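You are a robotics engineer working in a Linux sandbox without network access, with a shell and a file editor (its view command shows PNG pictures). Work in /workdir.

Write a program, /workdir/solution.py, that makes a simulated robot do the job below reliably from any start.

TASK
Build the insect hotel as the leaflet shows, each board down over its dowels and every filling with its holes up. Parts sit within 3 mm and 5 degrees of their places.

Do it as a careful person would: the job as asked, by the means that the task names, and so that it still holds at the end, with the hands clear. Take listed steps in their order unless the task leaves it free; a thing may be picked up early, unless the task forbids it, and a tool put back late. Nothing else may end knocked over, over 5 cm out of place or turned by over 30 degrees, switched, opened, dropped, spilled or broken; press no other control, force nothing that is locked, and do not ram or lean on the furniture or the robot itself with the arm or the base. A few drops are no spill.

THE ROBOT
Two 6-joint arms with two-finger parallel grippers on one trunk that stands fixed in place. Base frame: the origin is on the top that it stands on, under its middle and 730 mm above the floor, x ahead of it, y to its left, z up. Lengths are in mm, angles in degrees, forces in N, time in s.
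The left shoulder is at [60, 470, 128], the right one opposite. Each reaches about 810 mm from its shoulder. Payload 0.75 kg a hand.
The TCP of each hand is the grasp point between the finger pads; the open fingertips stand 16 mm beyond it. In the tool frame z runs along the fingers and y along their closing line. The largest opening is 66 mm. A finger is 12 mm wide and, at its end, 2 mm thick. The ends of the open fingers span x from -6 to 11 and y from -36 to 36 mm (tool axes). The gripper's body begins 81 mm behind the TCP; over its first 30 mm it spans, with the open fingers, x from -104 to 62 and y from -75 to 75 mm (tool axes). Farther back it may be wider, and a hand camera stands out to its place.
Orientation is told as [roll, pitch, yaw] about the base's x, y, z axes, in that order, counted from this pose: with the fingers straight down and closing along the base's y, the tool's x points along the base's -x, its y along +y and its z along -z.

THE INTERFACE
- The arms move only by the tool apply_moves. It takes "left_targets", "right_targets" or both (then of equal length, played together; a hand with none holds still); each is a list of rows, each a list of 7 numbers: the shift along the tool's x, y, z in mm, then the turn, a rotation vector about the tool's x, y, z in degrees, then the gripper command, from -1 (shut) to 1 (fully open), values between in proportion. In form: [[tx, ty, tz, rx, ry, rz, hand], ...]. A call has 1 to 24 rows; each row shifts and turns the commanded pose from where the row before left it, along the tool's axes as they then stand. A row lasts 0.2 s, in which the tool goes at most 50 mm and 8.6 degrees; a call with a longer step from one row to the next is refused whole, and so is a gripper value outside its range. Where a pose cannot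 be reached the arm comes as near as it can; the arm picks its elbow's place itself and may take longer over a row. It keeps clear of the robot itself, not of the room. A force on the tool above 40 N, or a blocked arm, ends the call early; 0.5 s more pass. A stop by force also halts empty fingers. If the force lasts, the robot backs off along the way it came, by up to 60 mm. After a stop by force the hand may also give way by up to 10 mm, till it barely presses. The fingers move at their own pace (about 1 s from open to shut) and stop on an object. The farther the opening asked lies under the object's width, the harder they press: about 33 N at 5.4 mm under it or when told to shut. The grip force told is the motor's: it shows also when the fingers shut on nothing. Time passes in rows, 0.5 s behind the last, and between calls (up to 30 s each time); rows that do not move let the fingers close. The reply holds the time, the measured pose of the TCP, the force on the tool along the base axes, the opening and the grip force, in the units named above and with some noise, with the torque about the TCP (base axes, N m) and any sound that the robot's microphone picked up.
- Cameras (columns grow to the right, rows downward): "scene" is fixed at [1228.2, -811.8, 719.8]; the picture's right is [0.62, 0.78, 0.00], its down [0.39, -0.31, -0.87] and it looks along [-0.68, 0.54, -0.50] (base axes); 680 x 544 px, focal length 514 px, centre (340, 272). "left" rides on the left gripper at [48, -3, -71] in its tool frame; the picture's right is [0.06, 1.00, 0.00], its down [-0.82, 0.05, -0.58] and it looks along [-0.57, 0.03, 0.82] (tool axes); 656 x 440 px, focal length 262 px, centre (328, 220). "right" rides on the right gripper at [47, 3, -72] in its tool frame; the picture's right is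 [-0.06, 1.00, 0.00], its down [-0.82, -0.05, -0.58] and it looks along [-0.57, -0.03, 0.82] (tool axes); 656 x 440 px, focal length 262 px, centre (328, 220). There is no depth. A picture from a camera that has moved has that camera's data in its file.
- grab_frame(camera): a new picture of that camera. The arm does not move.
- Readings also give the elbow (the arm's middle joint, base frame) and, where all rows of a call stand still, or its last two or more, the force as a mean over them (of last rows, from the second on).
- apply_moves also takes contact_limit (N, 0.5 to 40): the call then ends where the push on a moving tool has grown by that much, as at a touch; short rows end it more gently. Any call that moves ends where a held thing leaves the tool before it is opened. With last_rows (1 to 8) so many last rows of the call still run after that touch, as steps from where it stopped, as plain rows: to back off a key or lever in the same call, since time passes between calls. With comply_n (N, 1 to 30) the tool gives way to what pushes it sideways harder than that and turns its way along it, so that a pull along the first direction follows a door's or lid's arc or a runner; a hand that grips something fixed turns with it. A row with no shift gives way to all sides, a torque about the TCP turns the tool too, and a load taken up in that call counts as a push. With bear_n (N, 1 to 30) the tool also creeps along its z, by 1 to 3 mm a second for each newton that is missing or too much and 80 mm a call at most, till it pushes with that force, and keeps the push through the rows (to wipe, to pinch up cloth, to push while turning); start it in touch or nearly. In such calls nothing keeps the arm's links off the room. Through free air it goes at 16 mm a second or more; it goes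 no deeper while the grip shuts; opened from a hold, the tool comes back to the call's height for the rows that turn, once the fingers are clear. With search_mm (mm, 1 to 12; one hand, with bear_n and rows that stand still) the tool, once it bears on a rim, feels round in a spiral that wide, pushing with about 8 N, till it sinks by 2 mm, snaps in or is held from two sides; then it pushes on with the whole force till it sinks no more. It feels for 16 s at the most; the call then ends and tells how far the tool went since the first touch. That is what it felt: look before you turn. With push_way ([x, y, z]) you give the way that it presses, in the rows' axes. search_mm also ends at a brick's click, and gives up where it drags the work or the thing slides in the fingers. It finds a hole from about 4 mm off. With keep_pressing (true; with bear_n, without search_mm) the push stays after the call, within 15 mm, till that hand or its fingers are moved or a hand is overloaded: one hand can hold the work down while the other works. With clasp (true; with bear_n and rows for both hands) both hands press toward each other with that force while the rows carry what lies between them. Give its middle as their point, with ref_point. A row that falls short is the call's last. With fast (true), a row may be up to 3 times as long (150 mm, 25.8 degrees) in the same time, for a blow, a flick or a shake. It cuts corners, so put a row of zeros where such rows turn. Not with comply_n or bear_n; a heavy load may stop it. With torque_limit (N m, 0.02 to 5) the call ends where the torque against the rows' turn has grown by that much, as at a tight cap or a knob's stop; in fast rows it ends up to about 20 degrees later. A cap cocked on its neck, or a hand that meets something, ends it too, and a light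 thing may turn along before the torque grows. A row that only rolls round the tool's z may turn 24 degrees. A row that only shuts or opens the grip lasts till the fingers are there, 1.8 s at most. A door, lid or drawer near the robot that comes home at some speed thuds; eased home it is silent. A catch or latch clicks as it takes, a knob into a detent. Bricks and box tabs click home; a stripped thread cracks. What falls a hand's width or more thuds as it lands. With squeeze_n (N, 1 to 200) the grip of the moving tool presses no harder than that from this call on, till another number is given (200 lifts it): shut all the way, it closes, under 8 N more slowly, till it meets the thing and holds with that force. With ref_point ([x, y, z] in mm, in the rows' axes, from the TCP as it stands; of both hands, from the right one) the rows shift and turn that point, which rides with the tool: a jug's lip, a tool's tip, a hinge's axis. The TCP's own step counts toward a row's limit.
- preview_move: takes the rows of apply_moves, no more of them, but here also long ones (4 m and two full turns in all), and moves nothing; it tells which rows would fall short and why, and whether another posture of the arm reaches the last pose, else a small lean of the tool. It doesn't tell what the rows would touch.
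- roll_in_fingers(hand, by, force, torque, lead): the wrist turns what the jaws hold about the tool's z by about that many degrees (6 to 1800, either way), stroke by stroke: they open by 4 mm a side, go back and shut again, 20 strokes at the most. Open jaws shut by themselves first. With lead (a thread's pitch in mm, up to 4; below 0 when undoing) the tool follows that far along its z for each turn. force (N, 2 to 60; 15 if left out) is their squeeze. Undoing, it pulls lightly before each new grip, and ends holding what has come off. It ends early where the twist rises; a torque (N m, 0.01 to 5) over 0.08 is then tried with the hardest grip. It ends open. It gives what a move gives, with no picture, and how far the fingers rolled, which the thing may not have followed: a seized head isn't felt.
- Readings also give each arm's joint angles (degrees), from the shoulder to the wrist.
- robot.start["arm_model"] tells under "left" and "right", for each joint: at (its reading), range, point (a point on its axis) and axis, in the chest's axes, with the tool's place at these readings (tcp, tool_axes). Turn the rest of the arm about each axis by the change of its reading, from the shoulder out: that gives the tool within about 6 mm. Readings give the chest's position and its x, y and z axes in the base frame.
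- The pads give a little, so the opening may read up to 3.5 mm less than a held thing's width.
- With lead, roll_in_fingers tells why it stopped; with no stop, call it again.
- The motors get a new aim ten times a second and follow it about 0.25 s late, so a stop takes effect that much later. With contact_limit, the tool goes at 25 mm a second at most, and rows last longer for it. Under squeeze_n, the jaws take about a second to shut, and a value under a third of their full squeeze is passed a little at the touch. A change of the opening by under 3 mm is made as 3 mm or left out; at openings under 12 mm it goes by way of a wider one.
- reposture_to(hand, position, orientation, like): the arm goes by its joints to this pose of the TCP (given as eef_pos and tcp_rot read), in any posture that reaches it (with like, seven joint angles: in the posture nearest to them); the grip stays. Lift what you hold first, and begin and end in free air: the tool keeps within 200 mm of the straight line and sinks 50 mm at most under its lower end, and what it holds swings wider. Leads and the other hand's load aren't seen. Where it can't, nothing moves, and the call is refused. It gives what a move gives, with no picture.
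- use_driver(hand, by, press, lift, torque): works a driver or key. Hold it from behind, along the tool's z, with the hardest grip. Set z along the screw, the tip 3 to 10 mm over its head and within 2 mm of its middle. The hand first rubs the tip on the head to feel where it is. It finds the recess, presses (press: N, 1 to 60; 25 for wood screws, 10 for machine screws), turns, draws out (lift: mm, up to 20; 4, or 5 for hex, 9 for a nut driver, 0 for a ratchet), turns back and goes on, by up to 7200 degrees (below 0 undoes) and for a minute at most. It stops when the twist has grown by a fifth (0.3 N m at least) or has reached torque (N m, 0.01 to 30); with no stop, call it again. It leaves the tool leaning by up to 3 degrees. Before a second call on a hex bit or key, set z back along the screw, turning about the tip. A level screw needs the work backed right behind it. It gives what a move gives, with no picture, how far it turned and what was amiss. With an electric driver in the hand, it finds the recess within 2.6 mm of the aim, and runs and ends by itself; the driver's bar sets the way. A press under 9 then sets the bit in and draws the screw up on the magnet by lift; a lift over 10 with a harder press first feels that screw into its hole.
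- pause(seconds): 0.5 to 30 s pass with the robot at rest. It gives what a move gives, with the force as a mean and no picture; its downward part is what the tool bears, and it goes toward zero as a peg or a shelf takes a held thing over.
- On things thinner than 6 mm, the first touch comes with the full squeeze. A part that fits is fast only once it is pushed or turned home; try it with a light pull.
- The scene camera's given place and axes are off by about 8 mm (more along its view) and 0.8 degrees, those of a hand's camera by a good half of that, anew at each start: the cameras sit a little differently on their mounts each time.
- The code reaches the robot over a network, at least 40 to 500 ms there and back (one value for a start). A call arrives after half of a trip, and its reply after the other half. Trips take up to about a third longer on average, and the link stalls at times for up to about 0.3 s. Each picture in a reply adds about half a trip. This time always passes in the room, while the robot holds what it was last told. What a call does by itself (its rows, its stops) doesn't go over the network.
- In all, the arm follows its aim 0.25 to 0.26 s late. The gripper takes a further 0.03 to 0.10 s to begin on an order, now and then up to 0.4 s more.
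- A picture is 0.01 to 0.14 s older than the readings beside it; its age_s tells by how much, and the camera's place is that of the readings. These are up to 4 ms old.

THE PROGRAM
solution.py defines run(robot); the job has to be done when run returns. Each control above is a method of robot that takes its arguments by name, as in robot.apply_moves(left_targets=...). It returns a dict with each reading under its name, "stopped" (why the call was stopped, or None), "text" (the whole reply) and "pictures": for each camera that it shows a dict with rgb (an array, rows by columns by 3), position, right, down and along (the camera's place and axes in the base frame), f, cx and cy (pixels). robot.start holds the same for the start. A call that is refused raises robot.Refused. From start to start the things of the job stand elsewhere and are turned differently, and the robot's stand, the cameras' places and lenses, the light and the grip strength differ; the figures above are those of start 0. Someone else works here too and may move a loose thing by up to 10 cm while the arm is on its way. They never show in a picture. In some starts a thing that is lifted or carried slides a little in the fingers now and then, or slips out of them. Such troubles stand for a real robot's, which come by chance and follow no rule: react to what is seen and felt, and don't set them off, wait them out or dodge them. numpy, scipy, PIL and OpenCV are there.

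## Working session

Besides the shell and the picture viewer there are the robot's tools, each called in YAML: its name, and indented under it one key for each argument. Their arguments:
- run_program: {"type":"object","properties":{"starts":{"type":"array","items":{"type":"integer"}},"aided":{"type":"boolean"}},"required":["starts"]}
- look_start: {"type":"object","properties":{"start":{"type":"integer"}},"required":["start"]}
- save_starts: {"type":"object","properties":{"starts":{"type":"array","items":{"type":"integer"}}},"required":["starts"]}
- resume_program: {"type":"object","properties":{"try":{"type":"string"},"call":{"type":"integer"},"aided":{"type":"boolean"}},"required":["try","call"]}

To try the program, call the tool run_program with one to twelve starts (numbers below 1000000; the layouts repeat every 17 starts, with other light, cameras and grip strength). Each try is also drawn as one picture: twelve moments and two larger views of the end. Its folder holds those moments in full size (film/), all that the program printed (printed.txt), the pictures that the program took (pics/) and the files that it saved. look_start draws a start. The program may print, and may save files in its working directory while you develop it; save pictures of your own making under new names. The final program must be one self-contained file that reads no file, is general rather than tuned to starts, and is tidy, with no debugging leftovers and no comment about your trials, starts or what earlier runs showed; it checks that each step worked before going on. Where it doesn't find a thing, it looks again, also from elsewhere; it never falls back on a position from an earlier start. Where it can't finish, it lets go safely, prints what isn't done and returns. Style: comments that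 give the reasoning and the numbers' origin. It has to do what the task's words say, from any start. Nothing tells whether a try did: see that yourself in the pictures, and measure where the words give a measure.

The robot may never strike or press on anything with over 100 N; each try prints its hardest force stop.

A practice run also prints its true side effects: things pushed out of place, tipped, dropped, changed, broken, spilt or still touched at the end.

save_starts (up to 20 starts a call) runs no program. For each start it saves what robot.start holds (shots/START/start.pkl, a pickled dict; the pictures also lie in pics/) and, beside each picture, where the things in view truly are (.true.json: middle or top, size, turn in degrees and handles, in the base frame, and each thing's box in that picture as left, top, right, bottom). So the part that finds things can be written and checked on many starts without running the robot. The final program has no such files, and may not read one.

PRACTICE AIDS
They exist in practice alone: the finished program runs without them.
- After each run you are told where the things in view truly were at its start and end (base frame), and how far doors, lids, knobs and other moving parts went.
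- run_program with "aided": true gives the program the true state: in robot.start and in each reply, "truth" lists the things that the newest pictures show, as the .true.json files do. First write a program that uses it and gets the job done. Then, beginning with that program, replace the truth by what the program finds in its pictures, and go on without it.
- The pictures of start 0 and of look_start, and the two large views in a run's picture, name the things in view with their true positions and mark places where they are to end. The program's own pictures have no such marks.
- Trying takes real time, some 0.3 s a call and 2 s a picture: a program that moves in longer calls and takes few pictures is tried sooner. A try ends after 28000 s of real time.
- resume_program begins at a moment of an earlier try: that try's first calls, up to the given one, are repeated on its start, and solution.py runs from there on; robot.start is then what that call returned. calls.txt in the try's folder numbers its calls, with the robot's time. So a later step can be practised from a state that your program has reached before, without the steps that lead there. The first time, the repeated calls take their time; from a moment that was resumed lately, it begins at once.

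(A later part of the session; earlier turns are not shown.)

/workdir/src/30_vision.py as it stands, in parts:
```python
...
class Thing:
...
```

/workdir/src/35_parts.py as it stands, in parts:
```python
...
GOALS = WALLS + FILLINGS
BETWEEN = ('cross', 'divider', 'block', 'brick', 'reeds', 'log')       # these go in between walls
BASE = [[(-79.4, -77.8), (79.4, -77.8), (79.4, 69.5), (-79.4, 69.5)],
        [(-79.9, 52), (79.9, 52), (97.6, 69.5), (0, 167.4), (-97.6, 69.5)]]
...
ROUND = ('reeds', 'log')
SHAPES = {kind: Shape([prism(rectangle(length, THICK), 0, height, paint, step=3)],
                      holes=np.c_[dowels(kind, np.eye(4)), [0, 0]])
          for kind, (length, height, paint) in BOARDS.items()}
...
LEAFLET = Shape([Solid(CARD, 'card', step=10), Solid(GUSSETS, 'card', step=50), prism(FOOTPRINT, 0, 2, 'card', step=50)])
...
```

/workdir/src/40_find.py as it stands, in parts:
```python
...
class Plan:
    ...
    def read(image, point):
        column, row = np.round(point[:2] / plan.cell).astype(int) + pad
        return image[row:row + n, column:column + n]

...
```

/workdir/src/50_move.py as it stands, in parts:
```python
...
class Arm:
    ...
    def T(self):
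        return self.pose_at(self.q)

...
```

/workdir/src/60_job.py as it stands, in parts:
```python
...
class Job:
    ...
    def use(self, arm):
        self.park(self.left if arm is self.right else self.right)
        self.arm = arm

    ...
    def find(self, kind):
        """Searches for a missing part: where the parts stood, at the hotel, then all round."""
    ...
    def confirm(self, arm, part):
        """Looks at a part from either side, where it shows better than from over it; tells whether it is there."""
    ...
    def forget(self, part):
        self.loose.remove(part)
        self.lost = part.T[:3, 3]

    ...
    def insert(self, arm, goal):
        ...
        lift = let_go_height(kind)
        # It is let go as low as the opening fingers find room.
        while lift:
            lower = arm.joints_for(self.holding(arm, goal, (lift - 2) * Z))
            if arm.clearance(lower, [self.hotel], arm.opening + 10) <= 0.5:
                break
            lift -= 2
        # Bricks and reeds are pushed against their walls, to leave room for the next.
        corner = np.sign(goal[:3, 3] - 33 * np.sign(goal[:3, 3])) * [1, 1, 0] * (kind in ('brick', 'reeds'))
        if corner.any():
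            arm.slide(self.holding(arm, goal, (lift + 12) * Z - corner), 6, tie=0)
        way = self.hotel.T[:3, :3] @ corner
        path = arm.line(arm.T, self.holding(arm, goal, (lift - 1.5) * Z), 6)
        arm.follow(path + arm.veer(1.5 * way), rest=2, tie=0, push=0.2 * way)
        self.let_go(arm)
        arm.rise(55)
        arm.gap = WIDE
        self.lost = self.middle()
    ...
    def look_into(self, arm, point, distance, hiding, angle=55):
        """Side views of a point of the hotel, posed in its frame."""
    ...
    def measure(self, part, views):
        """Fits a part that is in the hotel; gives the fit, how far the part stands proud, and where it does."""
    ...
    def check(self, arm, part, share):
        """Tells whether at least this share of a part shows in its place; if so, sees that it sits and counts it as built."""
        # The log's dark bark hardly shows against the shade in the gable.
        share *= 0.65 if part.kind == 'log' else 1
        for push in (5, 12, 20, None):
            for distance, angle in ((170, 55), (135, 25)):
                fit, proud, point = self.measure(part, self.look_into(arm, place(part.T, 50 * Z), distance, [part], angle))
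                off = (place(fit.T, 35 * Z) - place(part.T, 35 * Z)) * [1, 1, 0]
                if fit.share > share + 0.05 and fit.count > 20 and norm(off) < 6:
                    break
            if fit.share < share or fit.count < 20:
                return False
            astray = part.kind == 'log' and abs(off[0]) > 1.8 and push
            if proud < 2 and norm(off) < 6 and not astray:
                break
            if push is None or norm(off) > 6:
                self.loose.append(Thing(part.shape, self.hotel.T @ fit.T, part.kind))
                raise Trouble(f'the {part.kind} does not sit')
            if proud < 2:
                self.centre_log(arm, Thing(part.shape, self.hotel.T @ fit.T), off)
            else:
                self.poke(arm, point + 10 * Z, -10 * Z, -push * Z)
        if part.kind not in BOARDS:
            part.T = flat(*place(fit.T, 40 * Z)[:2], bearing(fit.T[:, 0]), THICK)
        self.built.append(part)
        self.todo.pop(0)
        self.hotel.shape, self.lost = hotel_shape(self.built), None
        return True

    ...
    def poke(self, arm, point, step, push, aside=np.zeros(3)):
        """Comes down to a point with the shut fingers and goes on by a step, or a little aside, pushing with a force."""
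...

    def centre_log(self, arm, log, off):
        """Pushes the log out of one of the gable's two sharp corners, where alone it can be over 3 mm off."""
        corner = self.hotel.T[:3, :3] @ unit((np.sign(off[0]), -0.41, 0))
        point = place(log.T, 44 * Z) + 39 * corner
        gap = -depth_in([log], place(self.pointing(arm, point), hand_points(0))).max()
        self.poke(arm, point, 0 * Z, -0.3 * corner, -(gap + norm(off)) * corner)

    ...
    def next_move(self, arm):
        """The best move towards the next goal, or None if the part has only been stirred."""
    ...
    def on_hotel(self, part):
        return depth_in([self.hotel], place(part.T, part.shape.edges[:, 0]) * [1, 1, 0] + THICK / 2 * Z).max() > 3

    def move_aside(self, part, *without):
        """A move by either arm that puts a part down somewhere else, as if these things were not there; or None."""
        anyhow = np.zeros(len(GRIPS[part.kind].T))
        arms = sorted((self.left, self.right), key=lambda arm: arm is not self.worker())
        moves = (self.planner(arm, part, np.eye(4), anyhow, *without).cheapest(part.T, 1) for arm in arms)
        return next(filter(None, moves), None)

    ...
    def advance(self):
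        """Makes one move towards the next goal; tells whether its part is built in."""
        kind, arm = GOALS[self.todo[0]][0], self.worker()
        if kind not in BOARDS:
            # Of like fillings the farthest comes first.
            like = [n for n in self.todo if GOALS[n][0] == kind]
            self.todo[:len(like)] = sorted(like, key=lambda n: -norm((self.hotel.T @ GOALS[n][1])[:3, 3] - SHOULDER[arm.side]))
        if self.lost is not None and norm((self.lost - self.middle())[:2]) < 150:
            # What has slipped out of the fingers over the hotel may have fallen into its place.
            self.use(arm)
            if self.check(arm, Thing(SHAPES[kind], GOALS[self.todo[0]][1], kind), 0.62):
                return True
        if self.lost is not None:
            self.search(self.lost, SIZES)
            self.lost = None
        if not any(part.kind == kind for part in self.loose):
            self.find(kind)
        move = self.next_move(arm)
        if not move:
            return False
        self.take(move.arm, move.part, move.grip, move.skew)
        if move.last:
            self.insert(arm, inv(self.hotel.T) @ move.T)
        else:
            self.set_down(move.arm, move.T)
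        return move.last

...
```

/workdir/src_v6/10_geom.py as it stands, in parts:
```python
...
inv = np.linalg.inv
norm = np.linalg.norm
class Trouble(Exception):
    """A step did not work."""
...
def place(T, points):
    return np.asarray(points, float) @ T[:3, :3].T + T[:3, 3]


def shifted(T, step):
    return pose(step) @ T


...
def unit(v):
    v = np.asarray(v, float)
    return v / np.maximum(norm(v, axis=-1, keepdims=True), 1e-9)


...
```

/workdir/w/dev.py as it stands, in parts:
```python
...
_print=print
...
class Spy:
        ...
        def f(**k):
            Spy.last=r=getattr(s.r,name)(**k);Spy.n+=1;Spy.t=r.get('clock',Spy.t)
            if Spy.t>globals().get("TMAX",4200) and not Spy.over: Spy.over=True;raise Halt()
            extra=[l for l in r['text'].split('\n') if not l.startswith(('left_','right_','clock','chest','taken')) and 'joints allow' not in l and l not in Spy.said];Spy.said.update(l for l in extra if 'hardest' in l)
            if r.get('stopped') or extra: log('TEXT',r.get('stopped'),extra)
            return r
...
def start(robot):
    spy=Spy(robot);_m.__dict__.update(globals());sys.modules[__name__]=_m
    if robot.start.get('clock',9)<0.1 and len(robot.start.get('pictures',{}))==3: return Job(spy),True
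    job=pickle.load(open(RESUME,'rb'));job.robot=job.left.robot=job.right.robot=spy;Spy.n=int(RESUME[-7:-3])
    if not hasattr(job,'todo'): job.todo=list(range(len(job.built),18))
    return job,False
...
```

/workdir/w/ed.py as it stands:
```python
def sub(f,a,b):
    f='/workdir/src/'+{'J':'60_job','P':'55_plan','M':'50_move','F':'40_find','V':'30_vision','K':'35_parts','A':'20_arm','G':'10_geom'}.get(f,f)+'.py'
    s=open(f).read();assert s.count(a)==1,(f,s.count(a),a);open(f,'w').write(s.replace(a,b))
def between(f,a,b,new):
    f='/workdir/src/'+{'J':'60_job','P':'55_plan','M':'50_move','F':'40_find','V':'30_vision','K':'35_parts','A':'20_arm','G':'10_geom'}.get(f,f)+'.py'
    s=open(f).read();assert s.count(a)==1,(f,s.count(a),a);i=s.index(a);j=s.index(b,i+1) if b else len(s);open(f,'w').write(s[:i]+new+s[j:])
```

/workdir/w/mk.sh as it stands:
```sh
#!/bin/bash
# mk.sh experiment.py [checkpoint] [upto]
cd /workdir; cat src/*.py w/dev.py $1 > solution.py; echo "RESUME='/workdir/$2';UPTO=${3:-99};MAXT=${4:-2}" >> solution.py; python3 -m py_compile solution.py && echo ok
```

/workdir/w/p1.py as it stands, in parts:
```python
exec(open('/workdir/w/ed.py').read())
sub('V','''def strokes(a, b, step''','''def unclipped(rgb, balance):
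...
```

```bash
cd /workdir; grep -H -E "TEXT" runs/0[23]*_start*/log.txt | grep -v "hardest" | cut -c1-220 | grep -v -i "thud\|sound" | head -50; echo; for f in runs/03[0-8]*_start*/log.txt; do grep -H -B3 -E "TEXT.*(left the|leaves|slip|lost)" $f | cut -c1-200; done | head -120
```

```text
runs/026_start2/log.txt:[135 287s] TEXT stopped in row 7 (right hand): the held thing left the tool; the commanded pose is now the measured one ['stopped in row 7 (right hand): the held thing left the tool; the commanded
runs/026_start2/log.txt:[789 1524s] TEXT None ['left hand out of reach, approached as far as the arm can: row 6 (row 6: joint 1 at its end (1 is at the shoulder); short by 7.0 mm and 1.0 degrees)']
runs/026_start2/log.txt:[791 1528s] TEXT None ["left hand out of reach, approached as far as the arm can: row 10 (row 10: the arm can't take that pose from this posture; short by 27.0 mm and 5.0 degrees)"]
runs/026_start2/log.txt:[795 1547s] TEXT None ['left hand out of reach, approached as far as the arm can: row 24 (row 24: joint 1 at its end (1 is at the shoulder); short by 12.0 mm and 5.0 degrees)']
runs/027_start11/log.txt:[71 231s] TEXT None ['the left upper arm leant on something, up to 15 N']
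runs/027_start11/log.txt:[73 233s] TEXT None ['the left upper arm leant on something, up to 27 N']
runs/028_start9/log.txt:[78 165s] TEXT stopped in row 6 (right hand): the held thing left the tool; the commanded pose is now the measured one ['stopped in row 6 (right hand): the held thing left the tool; the commanded 
runs/029_start3/log.txt:[68 181s] TEXT None ['right hand out of reach, approached as far as the arm can: row 12 (row 12: joint 5 at its end (1 is at the shoulder); short by 20.0 mm and 3.0 degrees)']
runs/029_start3/log.txt:[82 219s] TEXT None ['right hand out of reach, approached as far as the arm can: row 12 (row 12: joint 5 at its end (1 is at the shoulder); short by 16.0 mm and 2.0 degrees)']
runs/029_start3/log.txt:[96 256s] TEXT None ['right hand out of reach, approached as far as the arm can: row 12 (row 12: joint 5 at its end (1 is at the shoulder); short by 11.0 mm and 2.0 degrees)']
runs/029_start3/log.txt:[110 294s] TEXT None ['right hand out of reach, approached as far as the arm can: row 12 (row 12: joint 5 at its end (1 is at the shoulder); short by 19.0 mm and 2.0 degrees)']
runs/029_start3/log.txt:[124 332s] TEXT None ['right hand out of reach, approached as far as the arm can: row 12 (row 12: joint 5 at its end (1 is at the shoulder); short by 20.0 mm and 3.0 degrees)']
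runs/029_start9/log.txt:[69 160s] TEXT stopped in row 5 (right hand): the held thing left the tool; the commanded pose is now the measured one ['stopped in row 5 (right hand): the held thing left the tool; the commanded 
runs/030_start24/log.txt:[190 427s] TEXT stopped in row 3 (right hand): the held thing left the tool; the commanded pose is now the measured one ['stopped in row 3 (right hand): the held thing left the tool; the commande
runs/030_start24/log.txt:[230 528s] TEXT stopped in row 3 (right hand): the held thing left the tool; the commanded pose is now the measured one ['stopped in row 3 (right hand): the held thing left the tool; the commande
runs/030_start24/log.txt:[274 663s] TEXT stopped in row 3 (right hand): the held thing left the tool; the commanded pose is now the measured one ['stopped in row 3 (right hand): the held thing left the tool; the commande
runs/030_start25/log.txt:[174 390s] TEXT None ["right hand out of reach, approached as far as the arm can: row 7 (row 7: the arm would meet the robot's body; short by 5.0 mm and 6.0 degrees)"]
runs/030_start25/log.txt:[175 391s] TEXT None ["right hand out of reach, approached as far as the arm can: row 1 (row 1: the arm would meet the robot's body; short by 10.0 mm and 1.0 degrees)"]
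runs/030_start25/log.txt:[176 392s] TEXT None ["right hand out of reach, approached as far as the arm can: row 1 (row 1: the arm would meet the robot's body; short by 10.0 mm and 1.0 degrees)"]
runs/030_start25/log.txt:[177 392s] TEXT None ["right hand out of reach, approached as far as the arm can: row 1 (row 1: the arm would meet the robot's body; short by 10.0 mm and 1.0 degrees)"]
runs/030_start25/log.txt:[178 393s] TEXT None ["right hand out of reach, approached as far as the arm can: row 1 (row 1: the arm would meet the robot's body; short by 10.0 mm and 1.0 degrees)"]
runs/034_start37/log.txt:[715 1338s] TEXT None ["left hand out of reach, approached as far as the arm can: row 4 (row 4: the arm would meet the robot's body; short by 4.0 mm and 0.0 degrees)"]
runs/034_start37/log.txt:[728 1378s] TEXT None ["left hand out of reach, approached as far as the arm can: row 4 (row 4: the arm would meet the robot's body; short by 5.0 mm and 0.0 degrees)"]
runs/034_start37/log.txt:[742 1422s] TEXT None ["left hand out of reach, approached as far as the arm can: row 4 (row 4: the arm would meet the robot's body; short by 5.0 mm and 0.0 degrees)"]
runs/034_start37/log.txt:[756 1464s] TEXT None ["left hand out of reach, approached as far as the arm can: row 4 (row 4: the arm would meet the robot's body; short by 4.0 mm and 0.0 degrees)"]
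runs/034_start37/log.txt:[771 1509s] TEXT None ["left hand out of reach, approached as far as the arm can: row 4 (row 4: the arm would meet the robot's body; short by 5.0 mm and 0.0 degrees)"]
runs/034_start37/log.txt:[785 1551s] TEXT None ["left hand out of reach, approached as far as the arm can: row 4 (row 4: the arm would meet the robot's body; short by 7.0 mm and 0.0 degrees)"]
runs/034_start37/log.txt:[795 1587s] TEXT None ["left hand out of reach, approached as far as the arm can: row 4 (row 4: the arm would meet the robot's body; short by 10.0 mm and 1.0 degrees)"]
runs/034_start37/log.txt:[809 1629s] TEXT None ["left hand out of reach, approached as far as the arm can: row 4 (row 4: the arm would meet the robot's body; short by 5.0 mm and 0.0 degrees)"]
runs/034_start37/log.txt:[821 1664s] TEXT None ["left hand out of reach, approached as far as the arm can: row 4 (row 4: the arm would meet the robot's body; short by 4.0 mm and 0.0 degrees)"]
runs/034_start37/log.txt:[829 1688s] TEXT None ["left hand out of reach, approached as far as the arm can: row 4 (row 4: the arm would meet the robot's body; short by 9.0 mm and 1.0 degrees)"]
runs/034_start37/log.txt:[841 1723s] TEXT None ["left hand out of reach, approached as far as the arm can: row 4 (row 4: the arm would meet the robot's body; short by 4.0 mm and 0.0 degrees)"]
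runs/034_start37/log.txt:[854 1762s] TEXT None ["left hand out of reach, approached as far as the arm can: row 4 (row 4: the arm would meet the robot's body; short by 7.0 mm and 0.0 degrees)"]
runs/034_start37/log.txt:[867 1800s] TEXT None ["left hand out of reach, approached as far as the arm can: row 4 (row 4: the arm would meet the robot's body; short by 4.0 mm and 0.0 degrees)"]
runs/034_start41/log.txt:[612 1139s] TEXT stopped in row 6 (left hand): the held thing left the tool; the commanded pose is now the measured one ['stopped in row 6 (left hand): the held thing left the tool; the commanded
runs/034_start48/log.txt:[70 151s] TEXT stopped in row 3 (right hand): the held thing left the tool; the commanded pose is now the measured one ['stopped in row 3 (right hand): the held thing left the tool; the commanded
runs/034_start49/log.txt:[88 183s] TEXT stopped in row 6 (right hand): the held thing left the tool; the commanded pose is now the measured one ['stopped in row 6 (right hand): the held thing left the tool; the commanded
runs/034_start49/log.txt:[768 1340s] TEXT None ["left hand out of reach, approached as far as the arm can: row 3 (row 3: the arm would meet the robot's body; short by 21.0 mm and 1.0 degrees)"]
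runs/034_start49/log.txt:[777 1370s] TEXT None ["left hand out of reach, approached as far as the arm can: row 2 (row 2: the arm would meet the robot's body; short by 6.0 mm and 1.0 degrees)"]
runs/038_start205/log.txt:[799 1679s] TEXT None ['the left upper arm leant on something, up to 10 N']
runs/038_start206/log.txt:[225 624s] TEXT None ['the left upper arm leant on something, up to 21 N', 'stops so far: 1']
runs/038_start206/log.txt:[226 625s] TEXT None ['the left upper arm leant on something, up to 18 N', 'stops so far: 1']
runs/038_start206/log.txt:[228 628s] TEXT stopped in row 3 (left hand): the arm was blocked (upper arm on something outside); the commanded pose is now the measured one ['the left upper arm leant on something, up to 45 N
runs/038_start206/log.txt:[229 632s] TEXT None ['the left upper arm leant on something, up to 35 N', 'stops so far: 2']
runs/038_start206/log.txt:[231 640s] TEXT None ['stops so far: 2']
runs/038_start206/log.txt:[233 645s] TEXT None ['stops so far: 2']
runs/038_start206/log.txt:[236 649s] TEXT None ['the left upper arm leant on something, up to 36 N', 'stops so far: 3']
runs/038_start206/log.txt:[237 651s] TEXT None ['the left upper arm leant on something, up to 33 N', 'stops so far: 3']
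runs/038_start206/log.txt:[238 655s] TEXT None ['the left upper arm leant on something, up to 32 N', 'stops so far: 3']
runs/038_start206/log.txt:[240 662s] TEXT None ['stops so far: 3']

runs/030_start24/log.txt-[187 423s] r settle 4 [ 417. -121.   58.] err [ 0.9 -0.  -1.2  0.   0.1 -0. ] dq [ -7  29 -27   5   6  -1] F [2.2 0.6 2.2] op 66.0 
runs/030_start24/log.txt-[188 424s] r slide 3 [ 416. -122.   39.] err [-0.8 -0.4  0.7  0.1  0.1  0. ] dq [ -2 -22  32   6  -3  -9] F [ 1.  -0.6  2.3] op 66.0 
runs/030_start24/log.txt-[189 426s] r grip 0 57.2
runs/030_start24/log.txt:[190 427s] TEXT stopped in row 3 (right hand): the held thing left the tool; the commanded pose is now the measured one ['stopped in row 3 (right hand): the held thing left th
--
runs/030_start24/log.txt-[227 524s] r slide 3 [ 403. -133.   38.] err [-1.8  0.7 -0.9  0.   0.1 -0.1] dq [ 14 -13  50  16 -32 -12] F [-2.1 -0.2  1.2] op 66.0 
runs/030_start24/log.txt-[228 526s] r settle 4 [ 405. -135.   38.] err [-0.3 -1.3 -1.  -0.1 -0.   0. ] dq [ -8  -6  27 -16 -11 -14] F [1.4 0.2 2.4] op 66.0 
runs/030_start24/log.txt-[229 527s] r grip 0 57.2
runs/030_start24/log.txt:[230 528s] TEXT stopped in row 3 (right hand): the held thing left the tool; the commanded pose is now the measured one ['stopped in row 3 (right hand): the held thing left th
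--
runs/030_start24/log.txt-[271 659s] r settle 4 [ 400. -140.   58.] err [-0.6 -0.2 -1.5 -0.2  0.2 -0. ] dq [ 3 14  8 -6 -1 10] F [0.8 0.5 1.6] op 65.8 
runs/030_start24/log.txt-[272 661s] r slide 3 [ 399. -140.   39.] err [-1.   0.3  0.4 -0.1  0.2 -0.1] dq [ 8 -6  9  5  9 26] F [1.5 0.1 3.6] op 65.8 
runs/030_start24/log.txt-[273 662s] r grip 0 57.2
runs/030_start24/log.txt:[274 663s] TEXT stopped in row 3 (right hand): the held thing left the tool; the commanded pose is now the measured one ['stopped in row 3 (right hand): the held thing left th
runs/034_start41/log.txt-[609 1134s] l settle 4 [476. 316.  74.] err [ 0.4  0.2  0.3  0.2 -0.1  0. ] dq [-3  4 -8 19 10 -9] F [ 1.5 -0.7  1.7] op 65.9 
runs/034_start41/log.txt-[610 1135s] l slide 3 [476. 316.  56.] err [-0.3  0.8  0.6  0.2  0.   0.3] dq [ -4   0  -9  20  38 -36] F [0.7 0.5 2.4] op 65.9 
runs/034_start41/log.txt-[611 1137s] l grip 0 25.1
runs/034_start41/log.txt:[612 1139s] TEXT stopped in row 6 (left hand): the held thing left the tool; the commanded pose is now the measured one ['stopped in row 6 (left hand): the held thing left the
runs/034_start48/log.txt-[67 147s] r drag 2 [502. -21.  30.] err [-1.2 -1.6 -0.5 -0.4 -0.3 -0.3] dq [ 18  -9  42 -66  47  60] F [ 6.4  8.2 -3.1] op 44.5 
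runs/034_start48/log.txt-[68 148s] r drag 2 [483. -21.  30.] err [-1.3 -2.1 -0.4 -0.5 -0.2 -0.3] dq [ 17 -12  43 -47  54  41] F [ 6.2  7.4 -3.7] op 44.5 
runs/034_start48/log.txt-[69 150s] r drag 2 [464. -23.  30.] err [-0.7 -0.8 -0.6 -0.3 -0.5  0.1] dq [  14   -4   49 -106    6   78] F [ 4.4  7.5 -3.1] op 44.2 
runs/034_start48/log.txt:[70 151s] TEXT stopped in row 3 (right hand): the held thing left the tool; the commanded pose is now the measured one ['stopped in row 3 (right hand): the held thing left the
runs/034_start49/log.txt-[85 178s] r settle 4 [ 570. -362.   65.] err [-1.6  0.1  0.1  0.4 -0.1 -0.1] dq [-13 -41  82  48 -43 -36] F [-0.2 -0.6  1.9] op 23.1 
runs/034_start49/log.txt-[86 180s] r settle 4 [ 572. -361.   64.] err [-0.4  1.1 -0.6 -0.1 -0.1  0.1] dq [ 16  -4  17  -7 -20  -2] F [0.2 0.1 3. ] op 23.1 
runs/034_start49/log.txt-[87 180s] r grip 0 10.9
runs/034_start49/log.txt:[88 183s] TEXT stopped in row 6 (right hand): the held thing left the tool; the commanded pose is now the measured one ['stopped in row 6 (right hand): the held thing left the
runs/038_start215/log.txt-[58 142s] r slide 3 [410. -35.  32.] err [-0.1 -0.4  0.2  0.1  0.1 -0.2] dq [ -7 -12  19  17 -12   6] F [1.  1.8 2.3] op 48.0 
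runs/038_start215/log.txt-[59 143s] r grip 0 31.9
runs/038_start215/log.txt-[60 144s] r drag 2 [417. -56.  30.] err [-2.6 -0.3  0.5 -0.1  0.6  0.5] dq [ -1  -9   3  56  58 -67] F [ 5.5  9.  -1.2] op 31.3 
runs/038_start215/log.txt:[61 146s] TEXT stopped in row 3 (right hand): the held thing left the tool; the commanded pose is now the measured one ['stopped in row 3 (right hand): the held thing left th
--
runs/038_start215/log.txt-[73 170s] r slide 3 [421. -64.  32.] err [ 0.   0.1 -0.1  0.1 -0.   0. ] dq [ -1   0   5   8 -13  -8] F [1.5 1.1 3.6] op 47.8 
runs/038_start215/log.txt-[74 171s] r grip 0 31.9
runs/038_start215/log.txt-[75 172s] r drag 2 [432. -64.  31.] err [-2.2  1.6  1.   0.1  0.3  0.3] dq [ 17  -6 -13  37  41 -21] F [-7.5 -6.3  0.8] op 31.4 
runs/038_start215/log.txt:[76 174s] TEXT stopped in row 3 (right hand): the held thing left the tool; the commanded pose is now the measured one ['stopped in row 3 (right hand): the held thing left th
runs/038_start219/log.txt-[206 413s] r slide 3 [ 653. -345.   64.] err [-0.7  1.7  1.4  0.4 -0.   0.2] dq [  4 -20  16  39   1 -15] F [2.8 1.4 1.9] op 22.8 
runs/038_start219/log.txt-[207 415s] r settle 4 [ 653. -347.   61.] err [-0.4 -0.7 -1.8 -0.3 -0.  -0.2] dq [  7 -11  52 -40 -41  28] F [-8.4 -1.1  0.6] op 22.8 
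runs/038_start219/log.txt-[208 416s] r grip 0 10.8
runs/038_start219/log.txt:[209 419s] TEXT stopped in row 9 (right hand): the held thing left the tool; the commanded pose is now the measured one ['stopped in row 9 (right hand): the held thing left t
--
runs/038_start219/log.txt-[365 696s] r slide 3 [ 530. -370.   64.] err [-0.7 -0.7  0.7 -0.2 -0.1  0.2] dq [  0 -20  16 -22   1 -14] F [1.2 0.6 1.6] op 47.0 
runs/038_start219/log.txt-[366 698s] r settle 4 [ 530. -368.   64.] err [ 0.1  1.   0.3  0.2 -0.1 -0.1] dq [  4  -7  10  23 -17  -1] F [ 1.1 -0.1  1.9] op 47.0 
runs/038_start219/log.txt-[367 699s] r grip 0 10.9
runs/038_start219/log.txt:[368 702s] TEXT stopped in row 9 (right hand): the held thing left the tool; the commanded pose is now the measured one ['stopped in row 9 (right hand): the held thing left t
runs/038_start220/log.txt-[411 813s] r slide 3 [ 609. -419.   73.] err [ 0.5 -1.6  0.2  0.1  0.2 -0.2] dq [-20  19 -36   7  29  14] F [1.6 0.9 2.3] op 46.5 
runs/038_start220/log.txt-[412 815s] r settle 4 [ 608. -418.   72.] err [-0.8 -1.  -0.5 -0.2 -0.  -0.1] dq [ -3 -23  48 -20 -29  -1] F [ 1.7 -0.7  1.6] op 46.5 
runs/038_start220/log.txt-[413 816s] r grip 0 11.0
runs/038_start220/log.txt:[414 819s] TEXT stopped in row 6 (right hand): the held thing left the tool; the commanded pose is now the measured one ['stopped in row 6 (right hand): the held thing left t
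```

```bash
cd /workdir; ls runs/039_start237/*.pk | tr '\n' ' '; echo; ls runs/039_start235/*.pk | tr '\n' ' '; echo; grep -E "TAKE|SET|SEARCH|BELIEF|>>|DROPPED|RESULT|STEP" runs/039_start235/log.txt | sed -n '/^\[8[5-9]/,$p' | cut -c1-170 | head -50; cat w/e5.py; grep -n "fit" runs/039_start237/log.txt | sed -n '/\[75[0-9]/p;/\[76[0-9]/p' | head -20; grep -E "^\[(759|76[0-9]) " runs/039_start237/log.txt | cut -c1-200
```

```text
runs/039_start237/ck0031.pk runs/039_start237/ck0039.pk runs/039_start237/ck0048.pk runs/039_start237/ck0078.pk runs/039_start237/ck0094.pk runs/039_start237/ck0125.pk runs/039_start237/ck0179.pk runs/039_start237/ck0217.pk runs/039_start237/ck0256.pk runs/039_start237/ck0294.pk runs/039_start237/ck0303.pk runs/039_start237/ck0316.pk runs/039_start237/ck0334.pk runs/039_start237/ck0359.pk runs/039_start237/ck0368.pk runs/039_start237/ck0396.pk runs/039_start237/ck0437.pk runs/039_start237/ck0481.pk runs/039_start237/ck0500.pk runs/039_start237/ck0509.pk runs/039_start237/ck0524.pk runs/039_start237/ck0563.pk runs/039_start237/ck0580.pk runs/039_start237/ck0610.pk runs/039_start237/ck0641.pk runs/039_start237/ck0681.pk runs/039_start237/ck0713.pk runs/039_start237/ck0734.pk runs/039_start237/ck0759.pk runs/039_start237/ck0797.pk runs/039_start237/ck0859.pk runs/039_start237/ck0893.pk runs/039_start237/ck0950.pk runs/039_start237/ck0984.pk runs/039_start237/ck1028.pk runs/039_start237/ck1062.pk runs/039_start237/ck1074.pk runs/039_start237/ck1087.pk runs/039_start237/ck1143.pk runs/039_start237/ck1177.pk runs/039_start237/ck1189.pk runs/039_start237/ck1202.pk runs/039_start237/ck1212.pk runs/039_start237/ck1237.pk runs/039_start237/ck1280.pk runs/039_start237/ck1314.pk runs/039_start237/ck1336.pk runs/039_start237/ck1416.pk runs/039_start237/ck1450.pk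 runs/039_start237/ck1472.pk runs/039_start237/ck1496.pk runs/039_start237/ck1505.pk runs/039_start237/ck1533.pk runs/039_start237/ck1566.pk runs/039_start237/ck1600.pk runs/039_start237/ck1623.pk runs/039_start237/ck1646.pk runs/039_start237/ck1668.pk runs/039_start237/ck1680.pk runs/039_start237/ck1713.pk runs/039_start237/ck1717.pk runs/039_start237/ck1728.pk runs/039_start237/ck1755.pk runs/039_start237/ck1776.pk runs/039_start237/ck1797.pk runs/039_start237/ck1819.pk runs/039_start237/ck1838.pk runs/039_start237/ck1839.pk runs/039_start237/ck1840.pk runs/039_start237/shots.pk 
runs/039_start235/ck0034.pk runs/039_start235/ck0046.pk runs/039_start235/ck0055.pk runs/039_start235/ck0070.pk runs/039_start235/ck0094.pk runs/039_start235/ck0124.pk runs/039_start235/ck0139.pk runs/039_start235/ck0177.pk runs/039_start235/ck0215.pk runs/039_start235/ck0262.pk runs/039_start235/ck0322.pk runs/039_start235/ck0357.pk runs/039_start235/ck0397.pk runs/039_start235/ck0411.pk runs/039_start235/ck0436.pk runs/039_start235/ck0460.pk runs/039_start235/ck0503.pk runs/039_start235/ck0577.pk runs/039_start235/ck0595.pk runs/039_start235/ck0609.pk runs/039_start235/ck0622.pk runs/039_start235/ck0651.pk runs/039_start235/ck0679.pk runs/039_start235/ck0709.pk runs/039_start235/ck0724.pk runs/039_start235/ck0737.pk runs/039_start235/ck0747.pk runs/039_start235/ck0772.pk runs/039_start235/ck0774.pk runs/039_start235/ck0798.pk runs/039_start235/ck0829.pk runs/039_start235/ck0860.pk runs/039_start235/ck0894.pk runs/039_start235/ck0905.pk runs/039_start235/ck0916.pk runs/039_start235/ck0927.pk runs/039_start235/ck0946.pk runs/039_start235/ck0965.pk runs/039_start235/ck0984.pk runs/039_start235/ck1009.pk runs/039_start235/ck1049.pk runs/039_start235/ck1088.pk runs/039_start235/ck1103.pk runs/039_start235/ck1112.pk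 runs/039_start235/ck1117.pk runs/039_start235/ck1118.pk runs/039_start235/ck1119.pk runs/039_start235/shots.pk 
[860 1630s] RESULT check reeds [-0.4 -0.  -1.   0.5  1.3 -0.6] -0.8 0.63
[860 1630s] STEP advance 14
[860 1630s] TAKE reeds [350.6 372.   -0.8] [-0.  0.  1.] grip 1962 [ 1.3 -0.3 40. ] way [ 0.3 -0.1 -0.9] skew 0 fam 4
[890 1689s] RESULT check reeds [ 0.2  0.8  0.4 -0.1  0.6 -0.1] 0.5 0.52
[894 1698s] RESULT check reeds [-3.1 -5.8  3.7  0.3 -0.1  1. ] 3.8 0.77
[894 1698s] >> Setback with 14 parts built in: the reeds does not sit
[901 1717s] RESULT check reeds [ 0.5 -1.4 -0.4  0.6 -0.6  0.1] -0.3 0.58
[905 1726s] RESULT check reeds [-2.1  6.3  0.6 -0.5  0.3  0.1] 0.7 0.78
[905 1726s] >> Setback with 14 parts built in: the reeds does not sit
[912 1744s] RESULT check reeds [ 0.3 -1.9 -0.8  0.6 -0.8 -0.2] -0.7 0.67
[916 1754s] RESULT check reeds [-1.8  6.6 12.1  0.2  0.   0.1] 12.1 0.67
[916 1754s] >> Setback with 14 parts built in: the reeds does not sit
[923 1772s] RESULT check reeds [ 1.9 -0.8 -8.7  1.3 -3.6  0.2] -8.3 0.63
[927 1781s] RESULT check reeds [-2.   6.3  0.6 -0.4  0.2  0.2] 0.6 0.79
[927 1781s] >> Setback with 14 parts built in: the reeds does not sit
[934 1800s] RESULT check reeds [ 0.5 -1.4 -0.2  0.8 -0.7  0. ] -0.1 0.64
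[938 1809s] RESULT check reeds [-2.2  0.4 -3.1 -0.9 -0.2 -0.1] -3.0 0.61
[946 1823s] SEARCHED 938 [488.8  64.3  -0.6] {}
[946 1823s] BELIEF []
[946 1823s] >> STIR reeds
[961 1860s] RESULT check reeds [ 4.7  1.  -6.1  0.9 -4.5  0.2] -5.6 0.41
[965 1871s] RESULT check reeds [-4.8  3.1 -6.2  1.9  0.9 -0.3] -6.0 0.62
[965 1871s] STEP advance 15
[965 1871s] TAKE reeds [463.2 447.6   7.5] [0. 0. 1.] grip 76 [ 1.3  0.  40. ] way [ 0.3 -0.  -0.9] skew 0 fam 4
[984 1904s] DROPPED reeds [510.  129.4 122.8]
[984 1904s] >> Setback with 15 parts built in: dropped
[993 1924s] RESULT check reeds [ 0.4 -2.2 -1.6 -0.5  0.2  0.2] -1.5 0.3
[997 1934s] RESULT check reeds [ 0.6 -0.4 -0.9  0.1  0.1 -0. ] -0.9 0.2
[1009 1966s] SEARCHED 997 [510.  129.4 122.8] {}
[1009 1966s] BELIEF [('reeds', [505.0, 118.0, 80.0], 78)]
[1009 1966s] TAKE reeds [528.8 124.5  74.5] [-0.9 -0.3  0.2] grip 1147 [-2.9 -0.8 40. ] way [ 0.5  0.2 -0.8] skew 0 fam 9
[1049 2055s] RESULT check reeds [ 2.5 -1.9  0.3  0.5 -0.3 -0. ] 0.4 0.72
[1049 2055s] STEP advance 16
[1049 2055s] TAKE reeds [599.7 427.2   7.9] [ 0. -0.  1.] grip 76 [ 1.3  0.  40. ] way [ 0.3  0.  -0.9] skew 0 fam 4
[1088 2129s] RESULT check reeds [ 0.7  0.8 -0.9  0.7  0.2 -0.1] -0.8 0.74
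[1088 2129s] STEP advance 17
[1088 2129s] TAKE log [527.5 319.9   8.4] [-0. -0.  1.] grip 1962 [ 1.3 -0.3 40. ] way [ 0.3 -0.1 -0.9] skew 0 fam 4
[1103 2155s] DROPPED log [402.1  54.  144.7]
[1103 2155s] >> Setback with 17 parts built in: dropped
[1112 2174s] RESULT check log [ 1.   0.4  0.3  0.1  0.  -0.5] 0.8 0.63
[1112 2174s] STEP inspect 18
[1117 2187s] RESULT inspect side [ 0.6 -0.1 -0.7 -0.7 -0.8 -0.1] -0.1 0.86
[1117 2187s] RESULT inspect side [-0.2  0.1  0.2  0.1 -0.2 -0.1] 0.3 1.0
[1117 2187s] RESULT inspect cross [ 0.   2.3 -0.7  2.7 -0.2 -0.1] -0.4 0.78
[1117 2187s] RESULT inspect cross [ 0.4  0.4  0.1  0.4 -0.2  0.1] 0.3 0.99
[1117 2187s] RESULT inspect divider [-0.2 -1.  -0.1 -1.1  0.1  0.5] -0.1 0.99
[1117 2187s] RESULT inspect divider [ 0.5 -0.4 -0.2 -0.2 -0.2  0.1] -0.1 0.99
[1117 2187s] RESULT inspect ceiling [ 0.2 -0.5  0.4 -0.8  0.1 -0.2] 0.5 0.68
[1117 2187s] RESULT inspect long roof [-0.5  0.8 -0.   0.7 -0.2  0. ] 0.1 0.99
[1117 2187s] RESULT inspect short roof [-0.4 -0.   0.9  0.2  0.4  0.2] 1.1 0.9
_recover=Job.recover
def recover(s): save(s);_recover(s)
Job.recover=recover
_search=Job.search
def search(s,*a,**k):
    n=Spy.n;_search(s,*a,**k);log('SEARCHED',n,a[0],dict(s.missing(SIZES)));save(s)
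    if 'truth' in Spy.last: log('TRUTH',[(t['name'][6:],t['centre'],t.get('tilt')) for t in Spy.last['truth'] if t.get('tilt',0)>5])
    log('BELIEF',[(t.kind,place(t.T,SIZES[t.kind][2]/2*Z).round().tolist(),round(np.degrees(np.arccos(t.T[2,2])))) for t in s.loose if t.T[2,2]<.99])
Job.search=search
_set=Job.set_down
def set_down(s,arm,T): log('SETDOWN',T[:3,3],T[:3,2],'way',(T@inv(arm.held.T))[:3,2]);_set(s,arm,T);save(s)
Job.set_down=set_down
_stir=Job.stir
def stir(s,p): print('STIR',p.kind);_stir(s,p)
Job.stir=stir
def run(robot):
    job,new=start(robot);t0=time.process_time()
    try:
        if not new:
            job.leaflet.shape=LEAFLET
            if job.arm.held or job.arm.gap==0: job.recover()
        job.build()
    except SETBACKS as e: _print("FAILED",e)
    except Halt: _print('HALT',len(job.built));return
    try: _print('END',len(job.built),job.finish(),'calls',Spy.n,'cpu',round(time.process_time()-t0))
    except Halt: _print('HALT in finish')
974:[755 1374s] fit 0755_2 mat [-0.3  1.3  0.4 -0.   0.  -0.3] 434 0.79
975:[755 1374s] fit 0755_3 mat [ 0.1  0.7 -0.   0.  -0.  -0.1] 274 0.8
978:[759 1382s] fit 0759_4 mat [ 1.   0.9  0.9 -0.   0.   0.2] 729 0.88
979:[759 1382s] fit 0759_5 mat [ 0.4  0.  -0.   0.  -0.  -0.2] 406 0.74
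986:[763 1399s] fit 0763_6 reeds [ 0.4  0.7 -0.7  1.  -0.  -0.8] 89 0.85
[759 1382s] fit 0759_4 mat [ 1.   0.9  0.9 -0.   0.   0.2] 729 0.88
[759 1382s] fit 0759_5 mat [ 0.4  0.  -0.   0.  -0.  -0.2] 406 0.74
[759 1382s] SEARCHED 747 [450.2  11.8 118.3] {}
[759 1382s] CHECKPOINT 759
[759 1382s] BELIEF [('reeds', [679.0, 150.0, 12.0], 90), ('reeds', [338.0, 252.0, 11.0], 90)]
[759 1382s] >> STIR reeds
[760 1396s] l travel 5 [416.  12. 144.] err [-6.  -0.1 -2.9  0.4  1.  -0.1] dq [-31 -10  53 -56  53 -12] F [0.4 0.6 1. ] op 66.1 
[762 1399s] l travel 12 [475.  60. 150.] err [ 1.4 -1.5  2.6 -0.9 -0.1 -0.3] dq [ 23  13 -56 -78  -6  56] F [ 0.9 -1.3  2.9] op 66.1 
[763 1399s] fit 0763_6 reeds [ 0.4  0.7 -0.7  1.  -0.  -0.8] 89 0.85
[764 1402s] l travel 8 [482.   1. 110.] err [ 2.2 -2.4 -0.3 -0.2 -0.7  0.3] dq [-18  46 -66  58 -41 -44] F [ 2.7 -3.7  2.1] op 0.0 
[765 1404s] l slide 4 [477.   5.  80.] err [-3.   1.8 -2.8  0.4  0.5 -0.3] dq [ -2 -34 104 -24  -6  31] F [ 8.1 -9.8 -0.2] op 0.0 
[766 1406s] l settle 4 [480.   4.  80.] err [-0.4  0.6 -0.5 -0.1  0.4  0.1] dq [ 11  -7  20 -36   3   1] F [-7.4  7.4  1.7] op 0.0 
[767 1409s] l poke 10 [431.  23.  76.] err [-2.9  0.6 -1.7  0.7  0.6 -0.1] dq [-19  21 -26   5 100 -11] F [ 9.8 -9.6  1.8] op 0.0 
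[769 1412s] l rise 4 [431.  24. 132.] err [0.2 0.5 4.1 0.4 0.2 0.2] dq [  -1   17 -116   15  139  -17] F [ 0.4  0.1 -3.4] op 0.0 
```

```bash
cd /workdir; cp -r src src_039; cat > /tmp/e.py <<'EOF'
exec(open('/workdir/w/ed.py').read())
sub('J',"""            if push is None or norm(off) > 6:
                self.loose.append(Thing(part.shape, self.hotel.T @ fit.T, part.kind))
                raise Trouble(f'the {part.kind} does not sit')
            if proud < 2:
                self.centre_log(arm, Thing(part.shape, self.hotel.T @ fit.T), off)
            else:
                self.poke(arm, point + 10 * Z, -10 * Z, -push * Z)
""","""            found = Thing(part.shape, self.hotel.T @ fit.T, part.kind)
            if push is None or norm(off) > 6 and part.kind not in CORNERED:
                self.loose.append(found)
                self.lost = None
                raise Trouble(f'the {part.kind} does not sit')
            if norm(off) > 6:
                self.coax(arm, found, part.T)
            elif proud < 2:
                self.centre_log(arm, found, off)
            else:
                self.poke(arm, point + 10 * Z, -10 * Z, -push * Z)
""")
sub('J',"""    def centre_log(self""","""    def coax(self, arm, part, goal):
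        \"\"\"Draws a filling that stands loose in its cell towards its place. Pressed at its hind edge, it does not tip.\"\"\"
        top = place(part.T, 50 * Z)
        way = (place(self.hotel.T @ goal, 50 * Z) - top) * [1, 1, 0]
        self.poke(arm, top - 8 * unit(way), way + 2 * unit(way) - 2 * Z, 0.6 * unit(way) - 2 * Z)

    def centre_log(self""")
sub('J',"""* (kind in ('brick', 'reeds'))
""","""* (kind in CORNERED)
""")
sub('K',"""BASE = [[""","""CORNERED = ('brick', 'reeds')       # these share a cell
BASE = [[""")
EOF
python3 /tmp/e.py
cat > w/e7.py <<'EOF'
def run(robot):
    job,new=start(robot);job.leaflet.shape=LEAFLET;arm=job.left;job.use(arm)
    part=[p for p in job.loose if job.on_hotel(p)][0]
    def tr(): 
        r=job.robot.grab_frame(camera='left')
        _print([(t['name'],place(inv(job.hotel.T),np.array(t['centre'],float)).round(1).tolist(),t.get('tilt')) for t in r.get('truth',[]) if 'reed' in t['name']])
    job.confirm(arm,part);tr()
    at=(inv(job.hotel.T)@part.T)[:3,3]
    like=[n for n in job.todo if GOALS[n][0]=='reeds']
    goal=GOALS[min(like,key=lambda n:norm(GOALS[n][1][:3,3]-at))][1]
    _print('at',at,'goal',goal[:3,3])
    for k in range(2):
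        job.coax(arm,part,goal)
        views=job.look_into(arm,place(goal,50*Z),135,[],25)
        best=max((job.measure(Thing(part.shape,shifted(goal,s*(at-goal[:3,3])*[1,1,0]),'reeds'),views)[0] for s in (0,.33,.66,1)),key=lambda f:f.worth)
        _print('now',best.T[:3,3],best.T[:3,2],best.share);tr();part.T=job.hotel.T@best.T
EOF
bash w/mk.sh w/e7.py runs/039_start237/ck0759.pk 99 5
```

```text
ok
```

resume_program:
  try: "039_start237"
  call: 759
  aided: true

```text
start 237: the program ran to its end; ended at 1425 s after 27 calls; force stops 0; side effects: none; picture: runs/040_start237/film.png
truly, at the start (base frame, mm): hotel back board middle [461.0, -55.0, 12.0], turned 88.0 degrees; hotel side board middle [573.0, -388.0, 37.0], turned 86.0 degrees; hotel side board middle [405.0, -376.0, 37.0], turned 86.0 degrees; hotel cross board middle [489.0, -382.0, 37.0], turned 86.0 degrees; hotel cross board middle [657.0, -394.0, 37.0], turned 86.0 degrees; hotel divider middle [600.0, -257.0, 37.0], turned 86.0 degrees; hotel divider middle [490.0, -250.0, 37.0], turned 86.0 degrees; hotel ceiling board middle [531.0, -385.0, 37.0], turned 86.0 degrees; long roof board middle [447.0, -379.0, 41.0], turned 86.0 degrees; short roof board middle [615.0, -391.0, 41.0], turned 86.0 degrees; drilled nest block middle [611.0, 83.0, 32.0], turned 9.0 degrees; drilled nest block middle [546.0, 230.0, 34.0], turned -90.0 degrees; clay nest brick middle [633.0, 285.0, 34.0], turned -43.0 degrees; clay nest brick middle [499.0, 312.0, 34.0], turned 84.0 degrees; reed bundle middle [608.0, 225.0, 34.0], turned 93.0 degrees; reed bundle middle [686.0, 148.0, 13.0], turned -94.0 degrees
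truly, at the end (base frame, mm): hotel back board middle [424.0, -59.0, 12.0], turned 113.0 degrees; hotel side board middle [446.0, 21.0, 40.0], turned 23.0 degrees; hotel side board middle [497.0, -100.0, 40.0], turned 23.0 degrees; hotel cross board middle [527.0, -16.0, 40.0], turned -67.0 degrees; hotel cross board middle [466.0, -42.0, 40.0], turned 113.0 degrees; hotel divider middle [435.0, -55.0, 40.0], turned 23.0 degrees; hotel divider middle [497.0, -29.0, 40.0], turned 22.0 degrees; hotel ceiling board middle [404.0, -67.0, 40.0], turned 113.0 degrees; long roof board middle [379.0, -123.0, 44.0], turned -22.0 degrees; short roof board middle [349.0, -41.0, 44.0], turned 68.0 degrees; drilled nest block middle [421.0, -24.0, 37.0], turned 113.0 degrees; drilled nest block middle [510.0, -59.0, 37.0], turned -158.0 degrees; clay nest brick middle [461.0, -80.0, 37.0], turned -67.0 degrees; clay nest brick middle [435.0, -90.0, 37.0], turned -67.0 degrees; reed bundle middle [502.0, -6.0, 37.0], turned 73.0 degrees; reed bundle middle [686.0, 148.0, 13.0], turned -94.0 degrees
[('reed bundle', [26.9, -42.5, 37.6], 0), ('reed bundle', [85.0, -282.8, 13.8], 90)]
at [ 30.  -37.1  12.6] goal [ 19.5 -46.5  12. ]
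now [ 18.9 -46.7  12. ] [-0. -0.  1.] 0.7744360902255639
[('reed bundle', [15.7, -53.0, 37.4], 0), ('reed bundle', [85.3, -282.7, 13.7], 90)]
now [ 19.2 -46.8  11.8] [-0. -0.  1.] 0.7404580152671756
[('reed bundle', [15.6, -52.8, 37.8], 0), ('reed bundle', [84.7, -282.6, 14.0], 90)]
```

```bash
cd /workdir; cat > /tmp/e.py <<'EOF'
exec(open('/workdir/w/ed.py').read())
sub('J',"""        if not any(part.kind == kind for part in self.loose):
            self.find(kind)
        move = self.next_move(arm)
""","""        if not any(part.kind == kind for part in self.loose):
            self.find(kind)
        for part, n in itertools.product(self.loose, self.todo):
            if part.kind == GOALS[n][0] == kind and self.stands_by(part, GOALS[n][1]):
                self.todo.sort(key=lambda other: other != n)
                self.use(arm)
                self.coax(arm, part, GOALS[n][1])
                self.forget(part)
                return self.check(arm, Thing(SHAPES[kind], GOALS[n][1], kind), 0.62)
        move = self.next_move(arm)
""")
sub('J',"""    def move_aside(self""","""    def stands_by(self, part, goal):
        \"\"\"Tells whether a filling has dropped upright into the cell that it shares, near this place.\"\"\"
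        T = inv(self.hotel.T @ goal) @ part.T
        square = part.kind in ROUND or abs(T[0, 0]) > 0.9
        return part.kind in CORNERED and square and T[2, 2] > 0.98 and norm(T[:3, 3]) < 21

    def move_aside(self""")
EOF
python3 /tmp/e.py; bash w/mk.sh w/e5.py runs/039_start237/ck0759.pk 15 6
```

```text
ok
```

resume_program:
  try: "039_start237"
  call: 759

```text
start 237: the program ran to its end; ended at 1479 s after 56 calls; force stops 0; side effects: none; picture: runs/041_start237/film.png
truly, at the start (base frame, mm): hotel back board middle [461.0, -55.0, 12.0], turned 88.0 degrees; hotel side board middle [573.0, -388.0, 37.0], turned 86.0 degrees; hotel side board middle [405.0, -376.0, 37.0], turned 86.0 degrees; hotel cross board middle [489.0, -382.0, 37.0], turned 86.0 degrees; hotel cross board middle [657.0, -394.0, 37.0], turned 86.0 degrees; hotel divider middle [600.0, -257.0, 37.0], turned 86.0 degrees; hotel divider middle [490.0, -250.0, 37.0], turned 86.0 degrees; hotel ceiling board middle [531.0, -385.0, 37.0], turned 86.0 degrees; long roof board middle [447.0, -379.0, 41.0], turned 86.0 degrees; short roof board middle [615.0, -391.0, 41.0], turned 86.0 degrees; drilled nest block middle [611.0, 83.0, 32.0], turned 9.0 degrees; drilled nest block middle [546.0, 230.0, 34.0], turned -90.0 degrees; clay nest brick middle [633.0, 285.0, 34.0], turned -43.0 degrees; clay nest brick middle [499.0, 312.0, 34.0], turned 84.0 degrees; reed bundle middle [608.0, 225.0, 34.0], turned 93.0 degrees; reed bundle middle [686.0, 148.0, 13.0], turned -94.0 degrees
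truly, at the end (base frame, mm): hotel back board middle [424.0, -59.0, 12.0], turned 113.0 degrees; hotel side board middle [446.0, 21.0, 40.0], turned 23.0 degrees; hotel side board middle [497.0, -100.0, 40.0], turned 23.0 degrees; hotel cross board middle [527.0, -16.0, 40.0], turned -67.0 degrees; hotel cross board middle [466.0, -41.0, 40.0], turned 113.0 degrees; hotel divider middle [435.0, -55.0, 40.0], turned 23.0 degrees; hotel divider middle [496.0, -29.0, 40.0], turned 23.0 degrees; hotel ceiling board middle [404.0, -67.0, 40.0], turned 113.0 degrees; long roof board middle [379.0, -123.0, 44.0], turned -22.0 degrees; short roof board middle [349.0, -41.0, 44.0], turned 68.0 degrees; drilled nest block middle [421.0, -24.0, 37.0], turned 113.0 degrees; drilled nest block middle [510.0, -60.0, 37.0], turned -157.0 degrees; clay nest brick middle [459.0, -80.0, 37.0], turned -67.0 degrees; clay nest brick middle [435.0, -90.0, 37.0], turned -67.0 degrees; reed bundle middle [502.0, -6.0, 37.0], turned 78.0 degrees; reed bundle middle [686.0, 148.0, 13.0], turned -94.0 degrees
HALT 15
```

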